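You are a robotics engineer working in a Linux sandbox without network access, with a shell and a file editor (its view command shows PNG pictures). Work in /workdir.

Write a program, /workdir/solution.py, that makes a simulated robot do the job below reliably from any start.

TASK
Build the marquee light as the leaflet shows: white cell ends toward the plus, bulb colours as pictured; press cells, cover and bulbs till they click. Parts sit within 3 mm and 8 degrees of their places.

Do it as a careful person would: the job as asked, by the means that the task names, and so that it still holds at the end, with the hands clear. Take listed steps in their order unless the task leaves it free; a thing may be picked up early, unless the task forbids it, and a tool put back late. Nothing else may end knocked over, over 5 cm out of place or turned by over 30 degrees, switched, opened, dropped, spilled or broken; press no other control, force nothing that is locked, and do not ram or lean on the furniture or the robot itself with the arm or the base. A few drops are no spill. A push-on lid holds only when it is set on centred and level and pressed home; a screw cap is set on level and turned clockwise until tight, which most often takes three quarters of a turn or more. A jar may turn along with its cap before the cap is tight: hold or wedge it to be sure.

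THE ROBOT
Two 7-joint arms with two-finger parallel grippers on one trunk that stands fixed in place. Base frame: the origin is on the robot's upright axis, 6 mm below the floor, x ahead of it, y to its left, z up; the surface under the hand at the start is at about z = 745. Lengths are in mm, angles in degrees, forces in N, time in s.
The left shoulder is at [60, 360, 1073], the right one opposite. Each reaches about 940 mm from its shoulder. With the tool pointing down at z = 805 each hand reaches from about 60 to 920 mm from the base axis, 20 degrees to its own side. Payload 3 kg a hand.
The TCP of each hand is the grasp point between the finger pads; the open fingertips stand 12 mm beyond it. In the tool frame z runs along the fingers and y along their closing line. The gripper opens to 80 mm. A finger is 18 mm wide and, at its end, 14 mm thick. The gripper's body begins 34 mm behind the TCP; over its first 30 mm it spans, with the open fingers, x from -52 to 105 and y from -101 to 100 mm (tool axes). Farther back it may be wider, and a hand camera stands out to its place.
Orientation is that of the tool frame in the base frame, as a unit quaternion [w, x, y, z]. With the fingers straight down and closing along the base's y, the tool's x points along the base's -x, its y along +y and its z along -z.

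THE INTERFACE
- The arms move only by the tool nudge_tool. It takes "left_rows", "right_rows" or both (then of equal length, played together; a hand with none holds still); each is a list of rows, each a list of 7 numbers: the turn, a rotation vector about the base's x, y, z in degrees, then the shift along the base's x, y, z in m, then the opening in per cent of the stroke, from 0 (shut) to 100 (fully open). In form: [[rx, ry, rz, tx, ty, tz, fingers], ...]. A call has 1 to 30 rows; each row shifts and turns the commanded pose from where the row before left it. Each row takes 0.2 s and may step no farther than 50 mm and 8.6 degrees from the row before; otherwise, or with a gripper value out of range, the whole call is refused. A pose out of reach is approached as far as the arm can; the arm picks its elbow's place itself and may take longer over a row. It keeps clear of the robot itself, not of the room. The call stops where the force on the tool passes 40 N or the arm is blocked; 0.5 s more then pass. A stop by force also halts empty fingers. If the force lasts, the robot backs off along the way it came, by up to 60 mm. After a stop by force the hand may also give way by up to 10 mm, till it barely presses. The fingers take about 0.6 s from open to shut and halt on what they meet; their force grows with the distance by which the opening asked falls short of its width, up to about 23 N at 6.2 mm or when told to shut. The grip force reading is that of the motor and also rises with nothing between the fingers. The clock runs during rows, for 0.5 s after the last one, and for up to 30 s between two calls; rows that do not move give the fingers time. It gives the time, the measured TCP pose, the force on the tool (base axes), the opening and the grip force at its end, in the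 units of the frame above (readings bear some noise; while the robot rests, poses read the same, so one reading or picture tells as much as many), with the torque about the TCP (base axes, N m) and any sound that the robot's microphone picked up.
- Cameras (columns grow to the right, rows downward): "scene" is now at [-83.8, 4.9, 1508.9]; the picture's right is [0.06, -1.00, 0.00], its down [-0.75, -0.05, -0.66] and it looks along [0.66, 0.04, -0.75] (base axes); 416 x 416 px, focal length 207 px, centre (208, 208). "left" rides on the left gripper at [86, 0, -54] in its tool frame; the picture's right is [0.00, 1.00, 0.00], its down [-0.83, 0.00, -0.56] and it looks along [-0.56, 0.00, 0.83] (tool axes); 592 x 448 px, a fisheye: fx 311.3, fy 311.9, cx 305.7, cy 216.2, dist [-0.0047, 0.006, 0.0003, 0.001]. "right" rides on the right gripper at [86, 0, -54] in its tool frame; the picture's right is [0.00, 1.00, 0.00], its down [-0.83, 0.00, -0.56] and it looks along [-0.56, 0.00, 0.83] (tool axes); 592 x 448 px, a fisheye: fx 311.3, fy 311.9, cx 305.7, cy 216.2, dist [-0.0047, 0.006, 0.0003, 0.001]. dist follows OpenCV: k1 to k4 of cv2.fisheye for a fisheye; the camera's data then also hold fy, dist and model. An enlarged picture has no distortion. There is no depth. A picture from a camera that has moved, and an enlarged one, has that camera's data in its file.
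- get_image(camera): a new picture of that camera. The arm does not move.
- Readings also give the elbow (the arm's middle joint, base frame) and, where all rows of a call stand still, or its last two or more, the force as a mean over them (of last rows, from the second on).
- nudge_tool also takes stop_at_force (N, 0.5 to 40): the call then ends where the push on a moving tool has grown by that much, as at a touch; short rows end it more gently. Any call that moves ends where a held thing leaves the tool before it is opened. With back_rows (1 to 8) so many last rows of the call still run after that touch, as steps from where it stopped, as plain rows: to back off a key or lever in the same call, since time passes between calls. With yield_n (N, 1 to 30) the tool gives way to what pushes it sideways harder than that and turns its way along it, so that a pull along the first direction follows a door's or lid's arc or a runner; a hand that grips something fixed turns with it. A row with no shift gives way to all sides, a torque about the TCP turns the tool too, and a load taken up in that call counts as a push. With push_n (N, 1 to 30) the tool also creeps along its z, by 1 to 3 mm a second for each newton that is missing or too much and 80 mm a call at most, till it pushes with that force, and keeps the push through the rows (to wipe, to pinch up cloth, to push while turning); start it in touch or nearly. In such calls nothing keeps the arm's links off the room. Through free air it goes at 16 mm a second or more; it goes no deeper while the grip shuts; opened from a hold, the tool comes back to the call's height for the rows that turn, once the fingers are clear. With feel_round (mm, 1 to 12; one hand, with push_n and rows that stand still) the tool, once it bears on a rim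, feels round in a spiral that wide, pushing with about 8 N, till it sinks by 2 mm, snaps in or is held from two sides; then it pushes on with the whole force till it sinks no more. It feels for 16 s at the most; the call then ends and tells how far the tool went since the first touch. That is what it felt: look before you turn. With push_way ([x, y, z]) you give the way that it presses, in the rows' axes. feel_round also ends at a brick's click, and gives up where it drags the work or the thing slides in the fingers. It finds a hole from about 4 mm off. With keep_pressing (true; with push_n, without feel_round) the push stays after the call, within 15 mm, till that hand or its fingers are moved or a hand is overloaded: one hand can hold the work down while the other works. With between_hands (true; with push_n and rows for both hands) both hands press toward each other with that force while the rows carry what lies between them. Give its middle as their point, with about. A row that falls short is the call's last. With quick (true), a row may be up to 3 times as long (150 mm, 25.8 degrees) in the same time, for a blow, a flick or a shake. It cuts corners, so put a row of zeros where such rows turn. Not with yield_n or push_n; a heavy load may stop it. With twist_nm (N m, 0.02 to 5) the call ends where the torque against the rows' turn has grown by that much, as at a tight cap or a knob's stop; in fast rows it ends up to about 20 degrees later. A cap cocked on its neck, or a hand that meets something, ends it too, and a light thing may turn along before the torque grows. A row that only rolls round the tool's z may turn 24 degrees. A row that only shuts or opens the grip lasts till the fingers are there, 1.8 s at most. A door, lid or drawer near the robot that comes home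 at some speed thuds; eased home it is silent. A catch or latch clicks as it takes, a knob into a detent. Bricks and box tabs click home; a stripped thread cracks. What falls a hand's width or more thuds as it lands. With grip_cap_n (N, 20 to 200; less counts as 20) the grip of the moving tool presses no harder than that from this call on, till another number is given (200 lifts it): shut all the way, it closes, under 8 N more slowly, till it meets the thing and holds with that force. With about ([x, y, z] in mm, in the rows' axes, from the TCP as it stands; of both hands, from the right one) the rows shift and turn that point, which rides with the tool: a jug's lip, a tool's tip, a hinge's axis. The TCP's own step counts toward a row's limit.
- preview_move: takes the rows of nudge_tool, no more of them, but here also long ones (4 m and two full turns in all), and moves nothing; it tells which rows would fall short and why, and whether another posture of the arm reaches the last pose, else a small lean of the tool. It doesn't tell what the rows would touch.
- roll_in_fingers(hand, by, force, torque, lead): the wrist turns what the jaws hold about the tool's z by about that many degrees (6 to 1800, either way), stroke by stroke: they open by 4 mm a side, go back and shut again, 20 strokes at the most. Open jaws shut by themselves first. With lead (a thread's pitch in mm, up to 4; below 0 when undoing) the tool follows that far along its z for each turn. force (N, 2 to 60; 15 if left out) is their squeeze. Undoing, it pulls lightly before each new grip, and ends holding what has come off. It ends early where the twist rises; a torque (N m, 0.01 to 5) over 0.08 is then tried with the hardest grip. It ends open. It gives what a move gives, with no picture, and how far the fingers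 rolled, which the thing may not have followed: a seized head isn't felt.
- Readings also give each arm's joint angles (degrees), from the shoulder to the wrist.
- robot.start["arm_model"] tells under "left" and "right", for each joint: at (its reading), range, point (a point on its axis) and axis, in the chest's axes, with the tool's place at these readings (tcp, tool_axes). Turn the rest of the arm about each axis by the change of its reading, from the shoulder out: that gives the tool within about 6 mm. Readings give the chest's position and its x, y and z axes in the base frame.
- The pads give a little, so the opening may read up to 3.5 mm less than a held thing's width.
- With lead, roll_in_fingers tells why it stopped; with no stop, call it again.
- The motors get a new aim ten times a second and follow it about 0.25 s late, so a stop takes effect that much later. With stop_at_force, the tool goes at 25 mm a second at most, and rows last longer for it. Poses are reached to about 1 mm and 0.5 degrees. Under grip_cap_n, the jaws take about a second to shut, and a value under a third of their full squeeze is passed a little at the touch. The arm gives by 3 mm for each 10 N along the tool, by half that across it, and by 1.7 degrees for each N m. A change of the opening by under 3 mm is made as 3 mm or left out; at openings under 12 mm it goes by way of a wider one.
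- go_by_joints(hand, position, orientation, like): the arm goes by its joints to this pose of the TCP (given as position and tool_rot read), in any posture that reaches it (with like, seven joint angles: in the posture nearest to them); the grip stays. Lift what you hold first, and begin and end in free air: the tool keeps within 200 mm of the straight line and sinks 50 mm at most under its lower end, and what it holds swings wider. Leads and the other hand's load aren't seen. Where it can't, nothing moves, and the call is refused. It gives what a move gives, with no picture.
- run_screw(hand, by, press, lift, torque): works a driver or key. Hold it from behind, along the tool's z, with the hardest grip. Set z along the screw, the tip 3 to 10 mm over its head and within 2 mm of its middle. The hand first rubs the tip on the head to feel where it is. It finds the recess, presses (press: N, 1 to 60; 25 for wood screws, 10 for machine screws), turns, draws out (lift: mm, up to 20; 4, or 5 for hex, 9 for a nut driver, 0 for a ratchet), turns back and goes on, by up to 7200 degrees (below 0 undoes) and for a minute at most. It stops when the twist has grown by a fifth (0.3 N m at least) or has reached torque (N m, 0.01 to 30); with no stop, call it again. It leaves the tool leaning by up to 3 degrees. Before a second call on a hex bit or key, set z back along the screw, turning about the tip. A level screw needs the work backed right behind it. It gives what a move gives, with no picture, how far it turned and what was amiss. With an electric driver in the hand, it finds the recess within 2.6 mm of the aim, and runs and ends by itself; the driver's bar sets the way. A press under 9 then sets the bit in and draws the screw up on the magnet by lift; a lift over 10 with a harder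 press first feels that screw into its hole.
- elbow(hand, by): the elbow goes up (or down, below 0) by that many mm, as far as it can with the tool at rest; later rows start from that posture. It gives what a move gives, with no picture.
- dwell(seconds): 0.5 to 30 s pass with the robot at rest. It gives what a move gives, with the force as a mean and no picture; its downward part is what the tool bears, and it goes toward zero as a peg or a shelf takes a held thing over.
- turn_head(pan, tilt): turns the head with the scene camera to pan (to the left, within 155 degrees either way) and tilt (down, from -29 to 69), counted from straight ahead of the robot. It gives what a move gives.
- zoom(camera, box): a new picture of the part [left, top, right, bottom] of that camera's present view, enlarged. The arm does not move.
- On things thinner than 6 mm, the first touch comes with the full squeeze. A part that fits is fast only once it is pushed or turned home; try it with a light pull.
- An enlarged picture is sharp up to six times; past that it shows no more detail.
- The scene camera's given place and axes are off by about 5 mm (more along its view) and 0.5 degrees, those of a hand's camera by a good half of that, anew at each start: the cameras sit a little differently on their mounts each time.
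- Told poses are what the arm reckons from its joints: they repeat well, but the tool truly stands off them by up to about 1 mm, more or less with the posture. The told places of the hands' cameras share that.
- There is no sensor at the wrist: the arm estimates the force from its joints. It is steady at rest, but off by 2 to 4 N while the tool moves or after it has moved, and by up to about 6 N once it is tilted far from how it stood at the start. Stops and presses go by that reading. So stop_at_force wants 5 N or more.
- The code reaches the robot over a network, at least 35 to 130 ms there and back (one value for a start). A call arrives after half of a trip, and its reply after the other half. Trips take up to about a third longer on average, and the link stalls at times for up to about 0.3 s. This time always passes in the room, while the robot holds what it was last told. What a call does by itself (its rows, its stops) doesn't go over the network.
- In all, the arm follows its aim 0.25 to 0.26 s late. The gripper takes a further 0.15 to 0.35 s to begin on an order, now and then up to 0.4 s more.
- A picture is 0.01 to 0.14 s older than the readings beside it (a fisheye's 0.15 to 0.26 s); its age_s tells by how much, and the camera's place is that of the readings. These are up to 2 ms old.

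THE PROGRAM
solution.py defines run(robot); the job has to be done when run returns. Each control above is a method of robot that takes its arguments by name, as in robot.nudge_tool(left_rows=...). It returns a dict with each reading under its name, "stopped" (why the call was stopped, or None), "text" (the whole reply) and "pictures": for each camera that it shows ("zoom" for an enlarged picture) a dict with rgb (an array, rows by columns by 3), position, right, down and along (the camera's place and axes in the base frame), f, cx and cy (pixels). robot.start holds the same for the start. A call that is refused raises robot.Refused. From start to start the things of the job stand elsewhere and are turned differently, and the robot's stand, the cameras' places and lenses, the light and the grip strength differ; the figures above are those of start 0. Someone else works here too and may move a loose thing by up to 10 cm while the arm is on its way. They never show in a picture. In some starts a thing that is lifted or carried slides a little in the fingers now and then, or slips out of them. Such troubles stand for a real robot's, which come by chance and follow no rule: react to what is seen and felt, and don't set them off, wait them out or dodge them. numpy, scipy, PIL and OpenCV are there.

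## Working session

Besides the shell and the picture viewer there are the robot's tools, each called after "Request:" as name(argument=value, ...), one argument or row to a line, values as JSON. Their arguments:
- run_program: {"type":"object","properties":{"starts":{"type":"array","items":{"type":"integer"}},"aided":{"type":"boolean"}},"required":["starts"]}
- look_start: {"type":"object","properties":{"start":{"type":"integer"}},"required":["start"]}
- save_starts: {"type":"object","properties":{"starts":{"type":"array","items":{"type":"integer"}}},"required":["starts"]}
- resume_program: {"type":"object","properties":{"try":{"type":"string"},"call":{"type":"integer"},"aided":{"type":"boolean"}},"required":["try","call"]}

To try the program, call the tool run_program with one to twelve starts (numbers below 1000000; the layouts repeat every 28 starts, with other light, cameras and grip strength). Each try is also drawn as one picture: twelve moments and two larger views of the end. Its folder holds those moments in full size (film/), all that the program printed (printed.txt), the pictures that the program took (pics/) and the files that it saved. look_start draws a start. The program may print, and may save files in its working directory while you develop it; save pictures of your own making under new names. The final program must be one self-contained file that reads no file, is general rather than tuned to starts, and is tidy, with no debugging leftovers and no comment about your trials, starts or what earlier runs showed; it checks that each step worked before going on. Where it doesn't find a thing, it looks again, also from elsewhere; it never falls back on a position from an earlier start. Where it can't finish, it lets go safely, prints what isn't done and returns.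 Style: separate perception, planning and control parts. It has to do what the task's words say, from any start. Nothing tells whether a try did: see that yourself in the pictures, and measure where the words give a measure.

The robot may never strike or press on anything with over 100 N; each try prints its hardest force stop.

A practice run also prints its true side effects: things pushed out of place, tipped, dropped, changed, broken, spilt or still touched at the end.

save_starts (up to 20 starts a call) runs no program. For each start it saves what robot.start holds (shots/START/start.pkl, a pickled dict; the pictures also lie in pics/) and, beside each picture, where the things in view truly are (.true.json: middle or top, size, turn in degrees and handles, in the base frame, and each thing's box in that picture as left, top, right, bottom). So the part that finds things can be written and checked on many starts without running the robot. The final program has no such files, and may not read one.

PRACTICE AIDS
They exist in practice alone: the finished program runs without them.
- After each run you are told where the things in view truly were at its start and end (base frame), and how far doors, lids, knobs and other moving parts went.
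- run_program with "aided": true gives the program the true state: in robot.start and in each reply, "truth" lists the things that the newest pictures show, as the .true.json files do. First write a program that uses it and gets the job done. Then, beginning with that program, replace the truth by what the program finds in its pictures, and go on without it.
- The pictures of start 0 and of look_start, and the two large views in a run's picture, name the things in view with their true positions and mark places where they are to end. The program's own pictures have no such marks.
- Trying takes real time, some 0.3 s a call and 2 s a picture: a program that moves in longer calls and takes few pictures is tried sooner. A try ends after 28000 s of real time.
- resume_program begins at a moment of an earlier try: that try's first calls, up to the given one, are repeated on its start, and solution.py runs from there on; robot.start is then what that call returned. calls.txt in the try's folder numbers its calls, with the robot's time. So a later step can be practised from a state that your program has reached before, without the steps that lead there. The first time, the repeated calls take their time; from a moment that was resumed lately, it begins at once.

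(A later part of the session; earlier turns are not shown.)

```bash
cd /workdir && sed -n 420,700p src/c_perception.py; cat src/d_kinematics.py
```

```text
        self.daring = 0

    def with_daring(self, daring):
        """The same world, in which the hand may come that much nearer to things."""
        world = copy(self)
        world.daring = daring
        return world

    def without_board(self):
        world = copy(self)
        world.things = [thing for thing in self.things if thing.seat is None and thing is not self.board]
        return world

    def loose(self, kind):
        return [thing for thing in self.things if thing.kind is kind and thing.seat is None]

    def seated(self, kind):
        return [thing for thing in self.things if thing.kind is kind and thing.seat is not None]

    def missing(self, kind):
        return kind.count > sum(thing.kind is kind for thing in self.things)

    def on_board(self, seat):
        return carried(seat, np.zeros(6), self.board.pose)

    def move_board(self, pose):
        self.board.pose = pose
        for thing in self.things:
            if thing.seat is not None:
                thing.pose = self.on_board(thing.seat)

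    def open_seats(self, seats):
        taken = np.array([thing.seat[:3] for thing in self.things if thing.seat is not None]).reshape(-1, 3)
        return [seat for seat in seats if all(length(taken - seat[:3]) > 1)]

    def follow_board(self, *views):
        """Measures the board anew by its outline and open sockets; False if it isn't where it was."""
        for view in views:
            view.range = 2.3 * (view.eye[2] - self.table - SOCKET_TOP)
            for thing in self.things:
                if thing.home and thing.kind in (COVER, *BULBS):
                    view.hide_thing(thing.kind, thing.pose)
        sockets = [seat[:2] for kind, seats in STEPS if kind in BULBS for seat in self.open_seats(seats)]
        outlines = BOARD.edges[:1] + [numeral_face(t.kind, t.seat) for t in self.seated(ONE) + self.seated(FIVE)]
        pose = pose_of(*self.board.pose[:2], self.table, self.board.pose[YAW])
        pose, _ = measure(outlines, pose, views, (5, 5, .1, 2, 0, 0), (6, 3))
        edges = outlines + (socket_rims(sockets) if sockets else [])
        pose, support = measure(edges, pose, views, (2, 2, .3, 1, 0, 0), (2, 1.5, 1, .6))
        self.board.support = support
        if support > .4:
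            self.move_board(pose)
            self.table += (pose[2] - self.table) / 4
        return support > .4

    def check_seats(self, view):
        """Parts that don't show in their seats count as loose again, and are looked for on the board."""
        for thing in [t for t in self.things if t.seat is not None and not (t.kind.catch and t.home)]:
            if thing.kind is CELL and self.seated(COVER) or not thing.kind.catch and self.seated(BULBS[0]):
                continue
            outline = numeral_face(thing.kind) if thing.kind in (ONE, FIVE) else thing.kind.edges[0]
            pose, support = best_fit(measure([outline], pose, [view], (3, 3, .5, 3, 0, 0))
                                     for pose in look_alikes(thing.kind, thing.pose))
            error = np.abs(difference(pose, thing.pose))
            thing.check = support, error
            if support < LEAST_SUPPORT or length(error[:2]) > 2.5 or error[YAW] > 4:
                thing.seat, thing.home = None, False
                self.take_in([view], self.board.pose[:2] - 220, self.board.pose[:2] + 220)

    def room_at(self, points):
        """Level distance to the nearest tall thing."""
        leaned = points[..., :2] - self.lean * (points[..., 2:3] - self.table)
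        return np.minimum(self.room.at(points), self.leaflet.at(leaned))

    def free_space(self, ignore=None):
        """A map of the distance to the nearest thing of any height."""
        free = np.uint8(np.minimum(self.room.distances, self.leaflet.distances) > 40)
        for thing in self.things:
            for x, y, half_x, half_y, _, corner, _ in thing.kind.blocks if thing is not ignore else []:
                loop = to_world(level(thing.pose), at_height(rectangle(half_x, half_y, corner, (x, y)), 0))
                cv2.fillConvexPoly(free, np.int32((loop[:, :2] - self.room.origin) / CELL_SIZE), 0)
        return DistanceMap(free, self.room.origin)

    def ground_at(self, point, kind):
        """Height of the flat top on which a thing of this kind would lie at a point."""
        tops = [self.table]
        for thing in self.things:
            if thing.kind in (BOARD, RACK, CRADLE, ONE, FIVE) and thing.kind is not kind:
                _, _, half_x, half_y, top, _, _ = thing.kind.blocks[0]
                outline = rectangle(half_x, half_y) if thing.kind in HOLDERS else thing.kind.outline
                if cv2.pointPolygonTest(np.float32(outline), to_local(thing.pose, point)[:2].tolist(), True) > -4:
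                    tops.append(thing.pose[2] + top)
        return max(tops)

    def take_in(self, views, low, high, sought=()):
        """Brings the things within a rectangle of the table up to date with these pictures.

        Those of the `sought` things that should have shown and didn't are dropped.
        """
        top = TopView(views, low, high, self.table + GLOBE_RADIUS)
        for kind in (RACK, *PARTS):
            if len(self.seated(kind)) < kind.count:
                self._find(kind, top, sought)
            else:
                self._merge(kind, [], self.loose(kind))
            for thing in self.loose(kind) if kind in (FIVE, ONE, COVER, CELL) else []:
                top.explain(thing, 2)
        return top

    def _find(self, kind, top, sought=()):
        found = []
        for pose, view in top.sightings(kind):
            thing = self._confirm(kind, pose, view, found)
            if thing and top.shows(thing):
                thing.score = top.score
                found.append(thing)
            if len(found) + len(self.seated(kind)) == kind.count:
                break
        self._merge(kind, found, [thing for thing in sought if thing.kind is kind and top.shows(thing)])

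    def map_room(self, top):
        """Notes where tall things and the cradle stand, and the part of the table that the kit lay on.

        The tall thing next to the board is the leaflet, which leans away from it.
        """
        for thing in self.things:
            top.explain(thing, 16)
        tall, middle = top.tall_things(), self.board.pose[:2]
        anything = DistanceMap(~tall, top.low)
        ring = direction(np.arange(360))
        back = -unit(anything.at(middle + 60 * ring) @ ring)
        ahead, aside = np.moveaxis(to_local(pose_of(*middle, 0, heading(back)), top.points), -1, 0)[:2]
        leaflet = ndimage.binary_propagation(tall & (ahead > 0) & (abs(aside) < 200), mask=tall & (abs(aside) < 340))
        self.leaflet, self.room = DistanceMap(~leaflet, top.low), DistanceMap(leaflet | ~tall, top.low)
        self.lean = LEAFLET_LEAN * back
        if self.area is None:
            corners = np.vstack([to_world(t.pose, at_height(t.kind.outline, 0)) for t in self.things])
            self.area = cv2.convexHull(np.float32(corners[:, :2]))
        elsewhere = cv2.fillConvexPoly(np.ones_like(top.unexplained), top.cells(self.area), 0)
        top.unexplained = np.uint8(top.seen & (anything.distances > 10) & (DistanceMap(elsewhere, top.low).distances < 60))
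        for thing in self.things:
            if thing.kind is not CRADLE:
                top.explain(thing, 5 if thing.kind is CELL else 12)
        self._find(CRADLE, top)

    def refine(self, kind, pose, view):
        """Measures a loose thing; on the bare table its height and slant are known beforehand."""
        views = [view]
        if pose[PITCH] > 60:
            return measure(kind.edges, pose, views, (5, 5, 1, 0, 0, 0))
        if kind.size > 50:
            pose, _ = measure(kind.edges[:1], pose, views, (5, 5, .3, 10, 0, 0), (8,))
        flat, support = measure(kind.edges, pose, views, (5, 5, .3, 10, 0, 0))
        raised = pose[2] - kind.rest - self.table > 2
        if raised or kind is CELL:
            free, free_support = measure(kind.edges, flat, views, (5, 5, 4, 10, 6, 0 if kind.rest else 4))
            if raised or free_support > support + .15:
                return free, free_support
        return flat, support

    def identify(self, kind, pose, view):
        """Measures a loose thing, beginning with each way in which it might be turned."""
        if not kind.edges:
            return pose, 1
        poses = self._bulb_poses(kind, pose[:3], view) if kind in BULBS else look_alikes(kind, pose)
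        return best_fit(self.refine(kind, pose, view) for pose in poses)

    def _confirm(self, kind, sighting, view, found):
        """Checks a sighting against the picture's edges; gives the thing, or None."""
        seen = sighting[:3]
        patches = [to_world(pose, kind.middle)[0] for pose in (sighting, *(t.pose for t in found + self.seated(kind)))]
        if any(length(view.slide(patch, patches[0][2]) - patches[0]) < .45 * kind.size for patch in patches[1:]):
            return None
        ground = self.ground_at(seen, kind)
        rises = (0, 10) if ground > self.table and kind not in BULBS else (0,)
        places = [view.slide(seen, ground + rise + kind.rest + kind.top) - kind.top * UP[:3] for rise in rises]
        pose, support = best_fit(self.identify(kind, pose_of(*place, sighting[YAW]), view) for place in places)
        thing = Thing(kind, pose)
        thing.support = support
        return thing if support > LEAST_SUPPORT and (kind is not CELL or white_end_shows(pose, view)) else None

    def _bulb_poses(self, kind, place, view):
        """How a bulb at this place may be turned: standing in the rack, or lying in one of two ways."""
        globe = Turned((kind.paint, arc((0, 0), GLOBE_RADIUS, 0, 180, 19)))
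        place = measure([globe], pose_of(*place), [view], (5, 5, .3, 0, 0, 0), (3, 1.5, .6))[0][:3]
        for rack in self.loose(RACK):
            holes = to_world(rack.pose, at_height(RACK_HOLES, RACK.top + GLOBE_OVER_HOLE))
            standing = pose_of(*view.slide(place, holes[0, 2]), pitch=90)
            if length(holes - standing[:3]).min() < 5:
                return [standing]
        lying = np.array([pose_of(*place, yaw, LYING_PITCH) for yaw in range(0, 360, 5)])
        evidence = ndimage.gaussian_filter1d(stem_evidence(kind, lying, view), 1, mode='wrap')
        peaks = np.flatnonzero(evidence == ndimage.maximum_filter1d(evidence, 15, mode='wrap'))
        return [lying[peak] for peak in peaks[np.argsort(evidence[peaks])[-2:]] if evidence[peak] > evidence.max() - .25]

    def _merge(self, kind, found, gone):
        """Known things take their new poses; those that weren't found stay unless they are `gone`."""
        known, current = self.loose(kind), []
        for thing in found:
            same = [t for t in known if t not in current and length(t.pose[:2] - thing.pose[:2]) < 15]
            if same:
                same[0].pose = thing.pose
            current.append(same[0] if same else thing)
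        current += [t for t in known if t not in current and t not in gone]
        self.things = [t for t in self.things if t not in known] + current[:1 if kind.count == 1 else None]


# ======================================================================================
# Planning: what an arm can reach
# ======================================================================================

class Kinematics:
    """Predicts the postures that an arm takes on its way, for many paths at once."""

    TURN_LEVER = 300.
    UPRIGHT_JOINTS = np.array([1., 1., 0., 1., 0., 1., 1.])

    def __init__(self, start, side):
        model = start['arm_model'][side]
        self.side = side
        chest, chest_axes = np.array(start['chest position']), np.array(start['chest axes'])
        self.zero = np.array(model['at'])
        self.limits = np.array(model['range'])
        self.pivots = np.array(model['point']) @ chest_axes + chest
        self.hinges = unit(np.array(model['axis']) @ chest_axes)
        self.tcp = np.array(model['tcp']) @ chest_axes + chest
        self.tool = (np.array(model['tool_axes']) @ chest_axes).T
        self.shoulder = self.pivots[0, :2]
        self.sense = np.sign(self.hinges[0, 2])

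    def distance(self, pose):
        return length(pose[..., :2] - self.shoulder)

    def azimuth(self, pose):
        return heading(pose[..., :2] - self.shoulder)

    def within(self, pose, near, far):
        """The pose, moved along its line from the shoulder into a range of distances."""
        pose = np.array(pose, float)
        radius = np.clip(self.distance(pose), near, far)
        pose[..., :2] = self.shoulder + radius[..., None] * direction(self.azimuth(pose))
        return pose

    def unwound(self, pose):
        """The same pose, with its yaw counted as the wrist has to turn to it."""
        pose = np.array(pose, float)
        middle = self.azimuth(pose) - self.sense * self.limits[6].mean()
        pose[..., YAW] = middle + wrap(pose[..., YAW] - middle)
        return pose

    def forward(self, joints):
        turn = np.tile(np.eye(3), (len(joints), 1, 1))
        shift = np.zeros((len(joints), 3))
        pivots, hinges = [], []
        for pivot, hinge, angle in zip(self.pivots, self.hinges, (joints - self.zero).T):
            pivots.append(turn @ pivot + shift)
            hinges.append(turn @ hinge)
            turn = turn @ Rotation.from_rotvec(np.outer(angle, hinge), degrees=True).as_matrix()
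            shift = pivots[-1] - turn @ pivot
        return turn @ self.tcp + shift, turn @ self.tool, np.stack(pivots, 1), np.stack(hinges, 1)

    def step(self, joints, poses, free=1.):
        """One least-motion step toward the poses; also gives the error before it."""
        tcp, tool, pivots, hinges = self.forward(joints)
        spin = np.cross(tool, tool_axes(poses), axis=1).sum(2) / 2
        error = np.hstack([poses[:, :3] - tcp, self.TURN_LEVER * spin])
        effect = np.dstack([np.cross(hinges, tcp[:, None] - pivots), self.TURN_LEVER * hinges])
        effect = np.swapaxes(effect, 1, 2) * free
        pull = np.linalg.solve(effect @ np.swapaxes(effect, 1, 2) + 100 * np.eye(6), error[..., None])
        change = np.degrees((effect * pull).sum(1))
        return joints + np.clip(change, -30, 30), length(error)

    def upright(self, poses):
        """The postures with the elbow on top, for poses with the fingers straight down."""
        joints = np.tile([0., 15., 0., 120., 0., 45., 0.], (len(poses), 1))
        joints[:, 0] = self.sense * self.azimuth(poses)
        joints[:, 6] = self.sense * (self.azimuth(poses) - poses[:, YAW])
        for _ in range(4):
            joints, _ = self.step(joints, poses, self.UPRIGHT_JOINTS)
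        return joints

    def follow(self, path):
        """Least joint margin along each path (negative if out of reach), and the last posture."""
        joints = self.upright(path[0])
        margin = self.margin(joints)
        for start, end in zip(path, path[1:]):
            steps = 2 + int(np.abs(end - start)[:, PITCH].max() / 6)
            for share in [*np.linspace(0, 1, steps + 1)[1:], 1, 1]:
                joints, error = self.step(joints, start + share * (end - start))
                margin = np.minimum(margin, self.margin(joints))
            margin[error > 1] = -1
        return margin, joints

    def wrist_points(self, joints):
        """Points on the underside of the wrist's housing."""
        _, _, pivots, hinges = self.forward(joints)
        bowl = np.vstack([at_height(arc((0, 0), radius, 0, 315, 8), z) for radius, z in arc((0, 0), 56, -75, 0, 3)])
        centres = pivots[:, 5, None] + np.linspace(-60, 60, 5)[:, None] * hinges[:, 5, None]
        return (centres[:, :, None] + bowl).reshape(len(joints), -1, 3)

    def margin(self, joints):
        return np.minimum(joints - self.limits[:, 0], self.limits[:, 1] - joints).min(1)
```

```bash
cd /workdir && cat src/e_planning.py
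```

```text
# ======================================================================================
# Planning: keeping clear
# ======================================================================================

LEAST_CLEARANCE, GOOD_CLEARANCE = 2.5, 9.
HEIGHT_WORTH = 1.8          # heights are known better than places, so a gap above counts for more
TALL_MARGIN = 8.
CARRY_HEIGHT, HOVER_HEIGHT = 105., 78.


def clearance(world, points, ignore=None):
    """Each point's distance from the table and what stands on it, as far as that matters."""
    flat = points.reshape(-1, 3)
    gaps = world.room_at(flat) - TALL_MARGIN
    low = np.flatnonzero(flat[:, 2] < world.table + 70)
    for thing in world.things:
        near = low[np.abs(flat[low, :2] - thing.pose[:2]).max(1) < thing.kind.size + GOOD_CLEARANCE]
        if thing is ignore or not len(near):
            continue
        blocks = np.float32(thing.kind.blocks[:1 if thing.standing else None])
        x, y, half_x, half_y, top, corner, bevel = blocks.T
        near = near[flat[near, 2] < thing.pose[2] + top.max() + GOOD_CLEARANCE]
        u, v, w = np.float32(to_local(level(thing.pose), flat[near])).T[..., None]
        aside = corner_distance(abs(u - x) - half_x, abs(v - y) - half_y, corner)
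        above = np.maximum(w - top, HEIGHT_WORTH * (w - top))
        gaps[near] = np.minimum(gaps[near], corner_distance(aside, above, bevel).min(1))
    return np.minimum(gaps + world.daring, HEIGHT_WORTH * (flat[:, 2] - world.table)).reshape(points.shape[:-1])


def corner_distance(a, b, radius):
    """Signed distance from a rounded corner, given the distances from its two faces."""
    a, b = a + radius, b + radius
    return np.hypot(np.maximum(a, 0), np.maximum(b, 0)) + np.minimum(np.maximum(a, b), 0) - radius


def crowding(world, points, ignore=None):
    """For each set of points, a cost that grows as they near things, and is infinite at a touch."""
    gaps = clearance(world, points, ignore)
    cost = np.sqrt((ramp(gaps, GOOD_CLEARANCE, LEAST_CLEARANCE) ** 4).sum(-1))
    return np.where(gaps.min(-1) < LEAST_CLEARANCE, np.inf, 2 * cost)


def hand_at(poses, openings):
    """Points on the hand; those of the fingers are set higher, as they are meant to come near the table."""
    points, spread = hand_points()
    points = (points + np.multiply.outer(openings, spread)) @ np.swapaxes(tool_axes(poses), -1, -2)
    return points + poses[..., None, :3] + np.outer(np.where(spread[:, 1], 3, -2), UP[:3])


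def upright_near(world, arm, poses, room=130.):
    """Poses near the given ones at which the hand points down and is free to turn about."""
    poses = level(arm.within(poses, 340, 720))
    poses[..., 2] = np.maximum(poses[..., 2], world.table + CARRY_HEIGHT)
    for _ in range(12):
        lack = np.maximum(room - world.room_at(poses), 0)
        poses = arm.within(poses, 340, np.maximum(arm.distance(poses) - np.minimum(2 * lack, 30), 340))
    return poses


def hover_over(world, poses):
    poses = np.array(poses)
    poses[..., 2] = np.maximum(poses[..., 2] + 45, world.table + HOVER_HEIGHT)
    return poses


def route(world, arm, start, end, room):
    """Upright poses from near `start` to near `end` on which the hand swings with the arm."""
    ends = upright_near(world, arm, np.array([start, end]), room)
    polar = np.column_stack([arm.azimuth(ends), arm.distance(ends), ends[:, 2]])
    way = [pose_of(*arm.shoulder + radius * direction(azimuth), z, start[YAW] + azimuth - polar[0, 0])
           for azimuth, radius, z in np.linspace(*polar, 2 + int(length(ends[1, :2] - ends[0, :2]) / 85))]
    return list(upright_near(world, arm, np.array(way), room))


def strain(world, arm, poses, ignore=None):
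    """For each pose, a cost that grows toward the arm's limits, and is infinite beyond them."""
    poses = arm.unwound(poses)
    start, hover = upright_near(world, arm, poses), hover_over(world, poses)
    margin, joints = arm.follow([start, hover, poses])
    cost = 3 * ramp(margin, 15, 2) ** 2 + 4 * ramp(joints[:, 3], 70, 30) ** 2
    cost += crowding(world, arm.wrist_points(joints), ignore)
    cost += crowding(world, hand_at((start + hover) / 2, FULL_OPENING / 2), ignore)
    return np.where(margin < 2, np.inf, cost)


def rate(world, arm, poses, openings, thing):
    """How awkward it is for an arm to take or leave `thing` at each of these tool poses."""
    flat, openings = poses.reshape(-1, 6), np.broadcast_to(openings, poses.shape[:-1]).ravel()
    cost = np.where(arm.distance(flat) < 905, 0., np.inf)
    for term in (lambda some: crowding(world, hand_at(flat[some], openings[some]), thing),
                 lambda some: strain(world, arm, flat[some], thing)):
        open_ones = np.flatnonzero(np.isfinite(cost))
        for first in range(0, len(open_ones), 600):
            cost[open_ones[first:first + 600]] += term(open_ones[first:first + 600])
    return cost.reshape(poses.shape[:-1])


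def can_reach(world, arm, pose, opening, thing):
    return clearance(world, hand_at(pose, opening), thing).min() > .5 and strain(world, arm, pose[None], thing)[0] < np.inf


def vantage(arm, target, height, turn=0., far=600., back=0.):
    """A tool pose whose camera looks at the target from as straight above as the arm allows."""
    yaw = arm.azimuth(target) + turn
    eye = arm.within([*target[:2] - back * direction(yaw), target[2] + height], 280, far)
    pose = pose_of(*eye, yaw, 20 - np.degrees(np.arctan2((target[:2] - eye[:2]) @ direction(yaw), height)))
    pose[:3] -= tool_axes(pose) @ CAMERA_PLACE
    return pose


def close_vantage(world, arm, target, turn=0.):
    """A vantage for a close look that keeps the hand away from tall things."""
    poses = np.array([vantage(arm, target, 260, turn, far, 3 * abs(turn)) for far in range(580 if turn else 630, 300, -20)])
    roomy = world.room_at(hand_at(poses, FULL_OPENING)).min(1) > 25
    return poses[roomy.argmax() if roomy.any() else -1]


# ======================================================================================
# Planning: grasps
# ======================================================================================

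PICK_GAP, RELEASE_GAP, TIGHT_GAP = 15., 8., 6.
TIP_GAP = 2.2
PITCHES = (0, -12, -24, 22, 36, 50)


@dataclass(eq=False)
class Grasp:
    tool: np.ndarray        # pose of the hand
    part: np.ndarray        # pose of the thing that it goes with
    width: float
    cost: float
    firm: bool              # good enough to fit the thing with
    style: tuple            # equal for grasps that hold the thing alike

    def tool_for(self, part):
        return carried(self.tool, self.part, part)


def grasp_at(part, anchor, turn, pitch, width, under, cost=0., firm=True, low_side=2.5):
    """Pinches `anchor` of a level part so that the fingertips reach `under` mm below it.

    A leaning hand holds it toward the lower side of its pads.
    """
    tool = pose_of(*to_world(level(part), np.array([anchor]))[0], part[YAW] + turn, pitch)
    cos, sin = direction(abs(pitch))
    across = low_side * ramp(abs(pitch), 0, 24)
    along = FINGERTIP + ((FINGER_HALF_WIDTH - across) * sin - under) / cos
    tool[:3] -= tool_axes(tool) @ [-np.sign(pitch) * across, 0, max(along, 5)]
    return Grasp(tool, part, width, cost, firm, (*anchor, turn, pitch, low_side, firm))


def lying_bulb_grasps(part):
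    """A bulb can be stood up only if the fingers close square to its stem, leaning well over."""
    middle, width, under = (0, 0, 0), 2 * GLOBE_RADIUS, GLOBE_RADIUS - TIP_GAP
    for turn, pitch, cost in ((180, 50, 0), (180, 45, .5), (180, 40, 1.5), (0, -24, 2.5), (0, -29, 3)):
        yield grasp_at(part, middle, turn, pitch, width, under, cost)
    for turn, pitch in product(range(0, 360, 15), PITCHES):
        askew = abs(wrap(2 * turn)) / 2
        if askew <= 45:
            anchor, span, cost = middle, width, abs(pitch) / 40 + (askew / 35) ** 2
        else:
            anchor, span, cost = (6 * ramp(askew, 45, 80), 0, 0), 35, abs(pitch) / 40 + 10 - askew / 18
        yield grasp_at(part, anchor, turn, pitch, span, under, cost, False)
        if pitch == PITCHES[-1]:
            yield grasp_at(part, anchor, turn, pitch, span, under, cost + 6, False, low_side=-.5)


def standing_bulb_grasps(part):
    for yaw, (turn, pitch) in product(range(0, 360, 15), [(180, 0), (180, -12), (180, -24), (0, 25), (0, 50)]):
        yield grasp_at(pose_of(*part[:3], yaw, 90), (0, 0, 0), turn, pitch, 2 * GLOBE_RADIUS,
                       GLOBE_RADIUS - TIP_GAP, abs(pitch) / 25)


def pinches(kind):
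    """Where a flat or long part can be pinched: (anchor, closing direction, width, cost, firm)."""
    if kind is CELL:
        return ([((x, 0, 0), 90, 14, abs(x) / 6, x == 0) for x in (0, -10, 10, -18, 18)]
                + [((0, y, 0), 0, 50, 3 + abs(y) / 2, False) for y in (0, -4, 4, -7, 7)])
    if kind is BOARD:
        pairs = [SOCKETS[first:first + 2] for first in (0, 1, 2, 8, 9, 10)]
        return [((*(a + b) / 2, BOARD_TOP + 8), heading(a - b), length(a - b) + 16, length(a + b) / 60, True) for a, b in pairs]
    if kind is COVER:
        return [((x, 0, 10), 90, 29.4, abs(x) / 8, x == 0) for x in (0, -15, 15, -30, 30, -45, 45)]
    if kind is ONE:
        return [((0, y, 7), 0, 36, abs(y - 4) / 8, abs(y - 4) < 25) for y in (4, -8, 16, -20, 28, -35, -50)]
    return [((*43 * direction(angle), 7), angle, 38, abs(angle - 45) / 25, angle > -20) for angle in range(45, -121, -15)]


def grasps_of(thing):
    if thing.kind in BULBS:
        return list((standing_bulb_grasps if thing.standing else lying_bulb_grasps)(thing.pose))
    return [grasp_at(thing.pose, anchor, closing + side, pitch, width, 7 - TIP_GAP, cost + abs(pitch) / 12, firm, 5.5)
            for (anchor, closing, width, cost, firm), side, pitch in product(pinches(thing.kind), (-90, 90), PITCHES)]


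# ======================================================================================
# Planning: transfers
# ======================================================================================

REGRASP_COST, DEAD_END_COST = 6., 40.
BOARD_SHIFT, BOARD_TURN = 40., 18.


@dataclass(eq=False)
class Transfer:
    """One arm takes a thing and leaves it at `goal`: in a seat, or on the table for a better grasp."""
    cost: float
    arm: Kinematics = None
    grasp: Grasp = None
    opening: float = FULL_OPENING
    goal: np.ndarray = None
    seat: np.ndarray = None


def cheapest(transfers, count=1):
    return sorted((t for t in transfers if np.isfinite(t.cost)), key=lambda t: t.cost)[:count]


def best_of(transfers):
    return next(iter(cheapest(transfers)), None)


def rate_grasps(world, arm, thing, grasps, parts, gap):
    """Costs of each grasp (rows) with the thing at each of these poses (columns)."""
    tools = np.array([grasp.tool_for(parts) for grasp in grasps]).reshape(len(grasps), len(parts), 6)
    return rate(world, arm, tools, np.array([grasp.width + gap for grasp in grasps])[:, None], thing)


def with_best_goal(world, thing, way, goals, costs):
    costs = costs + rate_grasps(world, way.arm, thing, [way.grasp], goals, PICK_GAP)[0]
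    return replace(way, cost=way.cost + costs.min(), goal=goals[costs.argmin()])


def ways_to_take(world, arm, thing):
    """The best feasible grasp of each style, as transfers that lack a goal."""
    ways = [Transfer(grasp.cost + cost, arm, grasp, grasp.width + gap)
            for grasp in grasps_of(thing) for gap, cost in ((PICK_GAP, 0), (TIGHT_GAP, 3))]
    tools = np.array([way.grasp.tool for way in ways])
    costs = rate(world, arm, tools, [way.opening for way in ways], thing)
    for failed in thing.failed:
        costs += 3 * ramp(length(difference(tools, failed)), 40, 10)
    ways = cheapest([replace(way, cost=way.cost + cost) for way, cost in zip(ways, costs)], None)
    return cheapest({way.grasp.style: way for way in reversed(ways)}.values(), None)


def ways_to_seat(world, thing, ways, seats):
    """Completes ways of one arm with the best seat for each; a symmetric part may turn in its seat."""
    ways = [way for way in ways if way.grasp.firm]
    if not ways or not seats:
        return []
    turns = range(0, 360, max(thing.kind.symmetry, 6))
    seats = np.array([seat + pose_of(0, 0, 0, turn) for seat in seats for turn in turns])
    goals = world.on_board(seats)
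    costs = rate_grasps(world, ways[0].arm, thing, [way.grasp for way in ways], goals, RELEASE_GAP)
    return [replace(way, cost=way.cost + row.min(), goal=goals[row.argmin()], seat=seats[row.argmin()])
            for way, row in zip(ways, costs)]


def ways_from_table(world, arm, thing, seats):
    """The ways in which an arm could seat the thing if it lay just right on the open table."""
    lying = Thing(thing.kind, pose_of(0, 0, world.table + thing.kind.rest, 0, LYING_PITCH * (thing.kind in BULBS)))
    return ways_to_seat(world, thing, [Transfer(grasp.cost, arm, grasp) for grasp in grasps_of(lying)], seats)


def free_places(world, arms, thing):
    """Poses on the open table at which the thing can be laid down, with a cost for each."""
    kind = thing.kind
    low, high = world.area.min(0)[0], world.area.max(0)[0]
    spots = np.array([spot for spot in product(*map(np.arange, low, high, (15, 15)))
                      if cv2.pointPolygonTest(world.area, np.float32(spot).tolist(), True) > 30])
    pitch = LYING_PITCH if kind in BULBS else 0
    places = np.array([[pose_of(*spot, world.table + kind.rest, yaw, pitch) for yaw in range(0, 360, 20)] for spot in spots])
    footprint = np.vstack([resample(rectangle(*b[2:4], b[5], b[:2]), 12)[0] for b in kind.blocks[-12:]])
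    gaps = world.free_space(thing).at(to_world(level(places), at_height(footprint, 0))).min(-1)
    costs = 5 * ramp(gaps, 35, 10) ** 2 + length(spots - world.board.pose[:2])[:, None] / 300
    costs[gaps < 10] = np.inf
    chosen = []
    for spot in np.argsort(costs.min(1) + ramp(np.max([arm.distance(spots) for arm in arms], 0), 700, 900)):
        if np.isfinite(costs[spot].min()) and len(chosen) < 24 and all(length(spots[chosen] - spots[spot]) > 50):
            chosen.append(spot)
    usable = np.isfinite(costs[chosen])
    return places[chosen][usable], costs[chosen][usable]


def ways_by_table(world, arms, thing, takes, seats):
    """Transfers that lay the thing down where one of the arms can take it well and seat it."""
    places, place_costs = free_places(world, arms, thing)
    if not len(places):
        return []
    onward = DEAD_END_COST + np.min([arm.distance(places) for arm in arms], 0) / 50
    for arm in arms:
        for way in cheapest(ways_from_table(world, arm, thing, seats), 2):
            onward = np.minimum(onward, way.cost + rate_grasps(world, arm, thing, [way.grasp], places, PICK_GAP)[0])
    best = np.argsort(onward + place_costs)[:150]
    goals, rest = places[best], (onward + place_costs)[best] + REGRASP_COST
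    if thing.kind not in BULBS:
        slant = thing.pose - level(thing.pose)
        goals = goals + slant + thing.kind.size * np.sin(np.radians(length(slant))) * UP
    return [with_best_goal(world, thing, way, goals, rest) for ways in takes for way in ways[:4]]


def plan_transfer(world, arms, thing, seats):
    """The next move that brings a thing toward one of these seats, or None if there is none."""
    takes = [ways_to_take(world, arm, thing) for arm in arms]
    transfers = [way for ways in takes for way in ways_to_seat(world, thing, ways, seats)]
    if all(transfer.cost > 2 * REGRASP_COST for transfer in transfers):
        transfers += ways_by_table(world, arms, thing, takes, seats)
    return best_of(transfers)


def plan_next_move(world, arms, thing, seats):
    """The thing, or else a neighbour that is in the way, with its transfer; nearer misses come last."""
    others = [other for kind in PARTS for other in world.loose(kind) if other is not thing]
    gaps = {other: length((other.pose - thing.pose)[:2]) - other.kind.size - thing.kind.size for other in others}
    neighbours = sorted((other for other in others if gaps[other] < 30), key=gaps.get)
    for daring, mover in product((0, 2, 4), [thing, *neighbours]):
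        transfer = plan_transfer(world.with_daring(daring), arms, mover, seats if mover is thing else [])
        if transfer:
            return mover, transfer
    return thing, None


def plan_set_down(world, arms, thing, transfer):
    """Where to leave a held thing: on the open table, or else where it came from."""
    best = best_of(ways_by_table(world, arms, thing, [[transfer]], []))
    return best.goal if best else thing.pose


def seat_cost(world, arms, kind, seat):
    return min(DEAD_END_COST, *(way.cost for arm in arms for way in ways_from_table(world, arm, Thing(kind, seat), [seat])))


def plan_board_shift(world, arms):
    """Where open seats are hard to reach: a part of the board, and a transfer that slides it nearer by that."""
    start = world.board.pose
    seats = [(kind, seat) for kind, seats in STEPS for seat in world.open_seats(seats)]
    hard = [entry for entry in seats if seat_cost(world, arms, *entry) > 10]
    if not hard:
        return None, None
    moves = np.array([np.zeros(6)] + [pose_of(*steps * BOARD_SHIFT * direction(heading(-start) + aside), 0, turn * BOARD_TURN)
                                      for steps, aside, turn in product((1, 2, 3), range(-60, 61, 20), (-1, -.5, 0, .5, 1))])
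    goals, cleared = start + moves, world.without_board()
    gaps = cleared.free_space().at(to_world(goals, at_height(resample(BOARD.outline, 10)[0], 0)))
    costs = ramp(gaps, 8, 0).sum(1) + abs(moves[:, YAW]) / 10 + np.maximum(length(moves[:, :2]) - BOARD_SHIFT, 0) / 3
    least = np.inf
    for index in np.argsort(costs):
        world.move_board(goals[index])
        costs[index] += sum(seat_cost(world, arms, *entry) for entry in hard) if costs[index] < least else np.inf
        least = min(least, costs[index])
    world.move_board(start)
    handles = {}
    for handle in [world.board, *world.seated(COVER), *world.seated(ONE)]:
        for way in cheapest((way for arm in arms for way in ways_to_take(world, arm, handle)), 4):
            handles[with_best_goal(cleared, None, way, carried(handle.pose, start, goals), costs)] = handle
    best = best_of(handles)
    return (handles[best], best) if best and costs.argmin() > 0 else (None, None)


def plan_press(world, arms, thing, point):
    """An arm and a tool pose whose shut fingertips rest on a point of the thing, or None."""
    tools = np.array([pose_of(*point, yaw, pitch) for yaw in range(0, 360, 10) for pitch in PITCHES])
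    tools[:, :3] -= FINGERTIP * tool_axes(tools)[..., 2]
    costs = np.array([rate(world, arm, tools, 0., thing) + abs(tools[:, PITCH]) / 10 for arm in arms])
    index, best = np.unravel_index(costs.argmin(), costs.shape)
    return (arms[index], tools[best]) if np.isfinite(costs.min()) else None
```

```bash
cd /workdir && cat src/f_control.py
```

```text
# ======================================================================================
# Control
# ======================================================================================

FREE_PACE, CARRY_PACE, NEAR_PACE, FINE_PACE = 45., 30., 8., 2.      # mm a row
SAG_LENGTH = 1750.      # pushed up, the hand also gives way outward, by its reach over this length
PAD_BOX = [136, 108, 476, 448]


class Setback(Exception):
    """Something didn't go as planned; the job has to look again."""


class Arm(Kinematics):
    """Moves one arm and takes the pictures of its hand's camera."""

    def __init__(self, robot, side):
        super().__init__(robot.start, side)
        self.robot, self.reply = robot, robot.start
        self.lens = robot.start['pictures'][side]
        self.mount, self.gains = np.zeros(6), np.ones(3)
        self.opening = FULL_OPENING
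        self.aim = self.pose
        self.clicked = False

    def read(self, name):
        return np.array(self.reply[f'{self.side}_{name}'], float)

    @property
    def pose(self):
        tool = Rotation.from_quat(np.roll(self.read('tool_rot'), -1)).as_matrix()
        return self.unwound([*self.read('position'), *angles(tool @ FINGERS_DOWN)])

    @property
    def holding(self):
        return self.opening == 0 and self.read('grip_width') > 5

    @property
    def lag(self):
        """How far above its aim something holds the hand."""
        return self.pose[2] - self.aim[2]

    def picture(self, box):
        picture = self.robot.zoom(camera=self.side, box=[int(edge) for edge in box])['pictures']['zoom']
        return View(picture, self.pose[:3], tool_axes(self.pose), self.read('grip_width'), self.mount, self.gains)

    def picture_of(self, target, radius, widest=224):
        ray = unit(((target[:3] - self.pose[:3]) @ tool_axes(self.pose) - CAMERA_PLACE - self.mount[:3]) @ CAMERA_AXES)
        size = np.array(self.lens['rgb'].shape[1::-1])
        half = min(self.lens['f'] * np.arctan(radius / length(target[:3] - self.eye)), widest)
        middle = [self.lens['cx'], self.lens['cy']] + self.lens['f'] * np.arccos(ray[2]) * unit(ray[:2])
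        middle = np.clip(middle, half, size - half)
        return self.picture([*(middle - half), *(middle + half)])

    @property
    def eye(self):
        return self.pose[:3] + tool_axes(self.pose) @ CAMERA_PLACE

    def _note(self, reply):
        self.reply = reply
        for sound in re.findall('snap|click|pop', str(reply.get('heard'))):
            self.clicked = sound != 'pop'
        if reply['stopped']:
            self.aim = self.pose
            raise Setback(reply['stopped'])

    def move(self, *poses, pace=None, **options):
        """Goes through the poses in straight lines."""
        pace = pace or (CARRY_PACE if self.holding else FREE_PACE)
        way = [self.aim]
        for pose in poses:
            change = self.unwound(pose) - way[-1]
            count = int(np.ceil(max(length(change[:3]) / pace, length(change[3:]) / 8, 1)))
            way += list(way[-1] + np.outer(np.arange(1, count + 1) / count, change))
        way = np.array(way)
        turns = Rotation.from_matrix(axes(way[1:]) @ np.swapaxes(axes(way[:-1]), 1, 2)).as_rotvec(degrees=True)
        rows = at_height(np.hstack([turns, np.diff(way[:, :3], axis=0) / 1000]), 100 * self.opening / FULL_OPENING)
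        for first in range(0, len(rows), 30):
            self._note(self.robot.nudge_tool(**{f'{self.side}_rows': rows[first:first + 30].tolist()}, **options))
        self.aim = way[-1]

    def go(self, *poses, pace=None):
        """Moves through free air and comes to rest."""
        self.move(*poses, poses[-1], pace=pace)
        if length((self.pose - self.aim)[:3]) > 5:
            self.aim = self.pose
            raise Setback('the arm fell short')

    def settle(self, pose):
        """Goes to a pose and works off the error that the joints' friction leaves."""
        self.go(pose, pace=NEAR_PACE)
        for _ in range(3):
            error = difference(self.pose, self.aim)
            if length(error[:2]) < .4 and abs(error[2]) < .7 and np.abs(error[3:]).max() < .3:
                break
            self.aim = self.aim + .7 * error
            self.move(pose)

    def set_fingers(self, opening):
        self.opening = min(opening, FULL_OPENING)
        self.move(self.aim, self.aim)

    def turn_to(self, pose):
        """Turns the upright hand by its last joint, which also puts the elbow back on top."""
        pose = self.unwound(pose)
        like = self.upright(pose[None])[0]
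        orientation = np.roll(Rotation.from_matrix(tool_axes(pose)).as_quat(), 1)
        try:
            self._note(self.robot.go_by_joints(hand=self.side, position=pose[:3].tolist(),
                                               orientation=orientation.tolist(), like=like.tolist()))
            self.aim = self.pose
        except self.robot.Refused:
            self.go(pose)

    def travel(self, world, pose, room=130.):
        """Goes to a pose by way of upright ones that keep clear of everything on the table."""
        pose = self.unwound(pose)
        way = route(world, self, self.aim, pose, room)
        if self.aim[2] < world.table + HOVER_HEIGHT - 5:
            way = [hover_over(world, self.aim), *way]
        self.go(*way)
        turned = pose_of(*way[-1][:3], pose[YAW])
        if abs(turned[YAW] - self.aim[YAW]) > 15 or np.abs(self.read('joint angles')[[2, 4]]).max() > 6:
            self.turn_to(turned)
        self.go(pose)

    def lower_to(self, pose):
        """Goes straight down, the last part slowly; a touch just short of the pose is the table."""
        self.go(pose + (self.aim[2] - pose[2]) * UP, pose + 30 * UP, pace=2 * NEAR_PACE)
        try:
            self.move(*(pose + height * UP for height in (5, 3.5, 2.4, 1.6, .8, 0)), pace=4, stop_at_force=10)
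        except Setback:
            if self.pose[2] > pose[2] + 3:
                raise
            self.move(pose + (self.pose[2] - pose[2] + .8) * UP)

    def press(self, pose, limit):
        """Presses down toward a pose, a little harder each time, till it clicks or the force is at its limit."""
        give = pose_of(*(pose[:2] - self.shoulder) / SAG_LENGTH, 1)
        with suppress(Setback):
            for depth in np.arange(2, 18, 1.5):
                if self.clicked or self.read('force')[2] > limit or self.pose[2] < pose[2] - 6:
                    break
                self.move(pose + (self.pose[2] - pose[2]) * UP - depth * give, pace=FINE_PACE)
            self.move(pose + (self.pose[2] - pose[2]) * UP - np.clip(self.lag, 0, 1.5) * give)

    def feel_in(self, pose, rim, catch):
        """Lowers a held part toward a pose; tells whether it sank past the rim, else lifts it off again."""
        self.settle(pose + (rim + 3) * UP)
        self.clicked = False
        for height in np.linspace(rim - 1.5, max(catch - .5, 1), 4):
            self.move(pose + height * UP, pace=FINE_PACE)
            if self.lag > 2.5:
                break
        if self.pose[2] - pose[2] < (rim + catch) / 2 + .2:
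            return True
        self.move(pose + (rim + 3) * UP, pace=NEAR_PACE)
        return False
```

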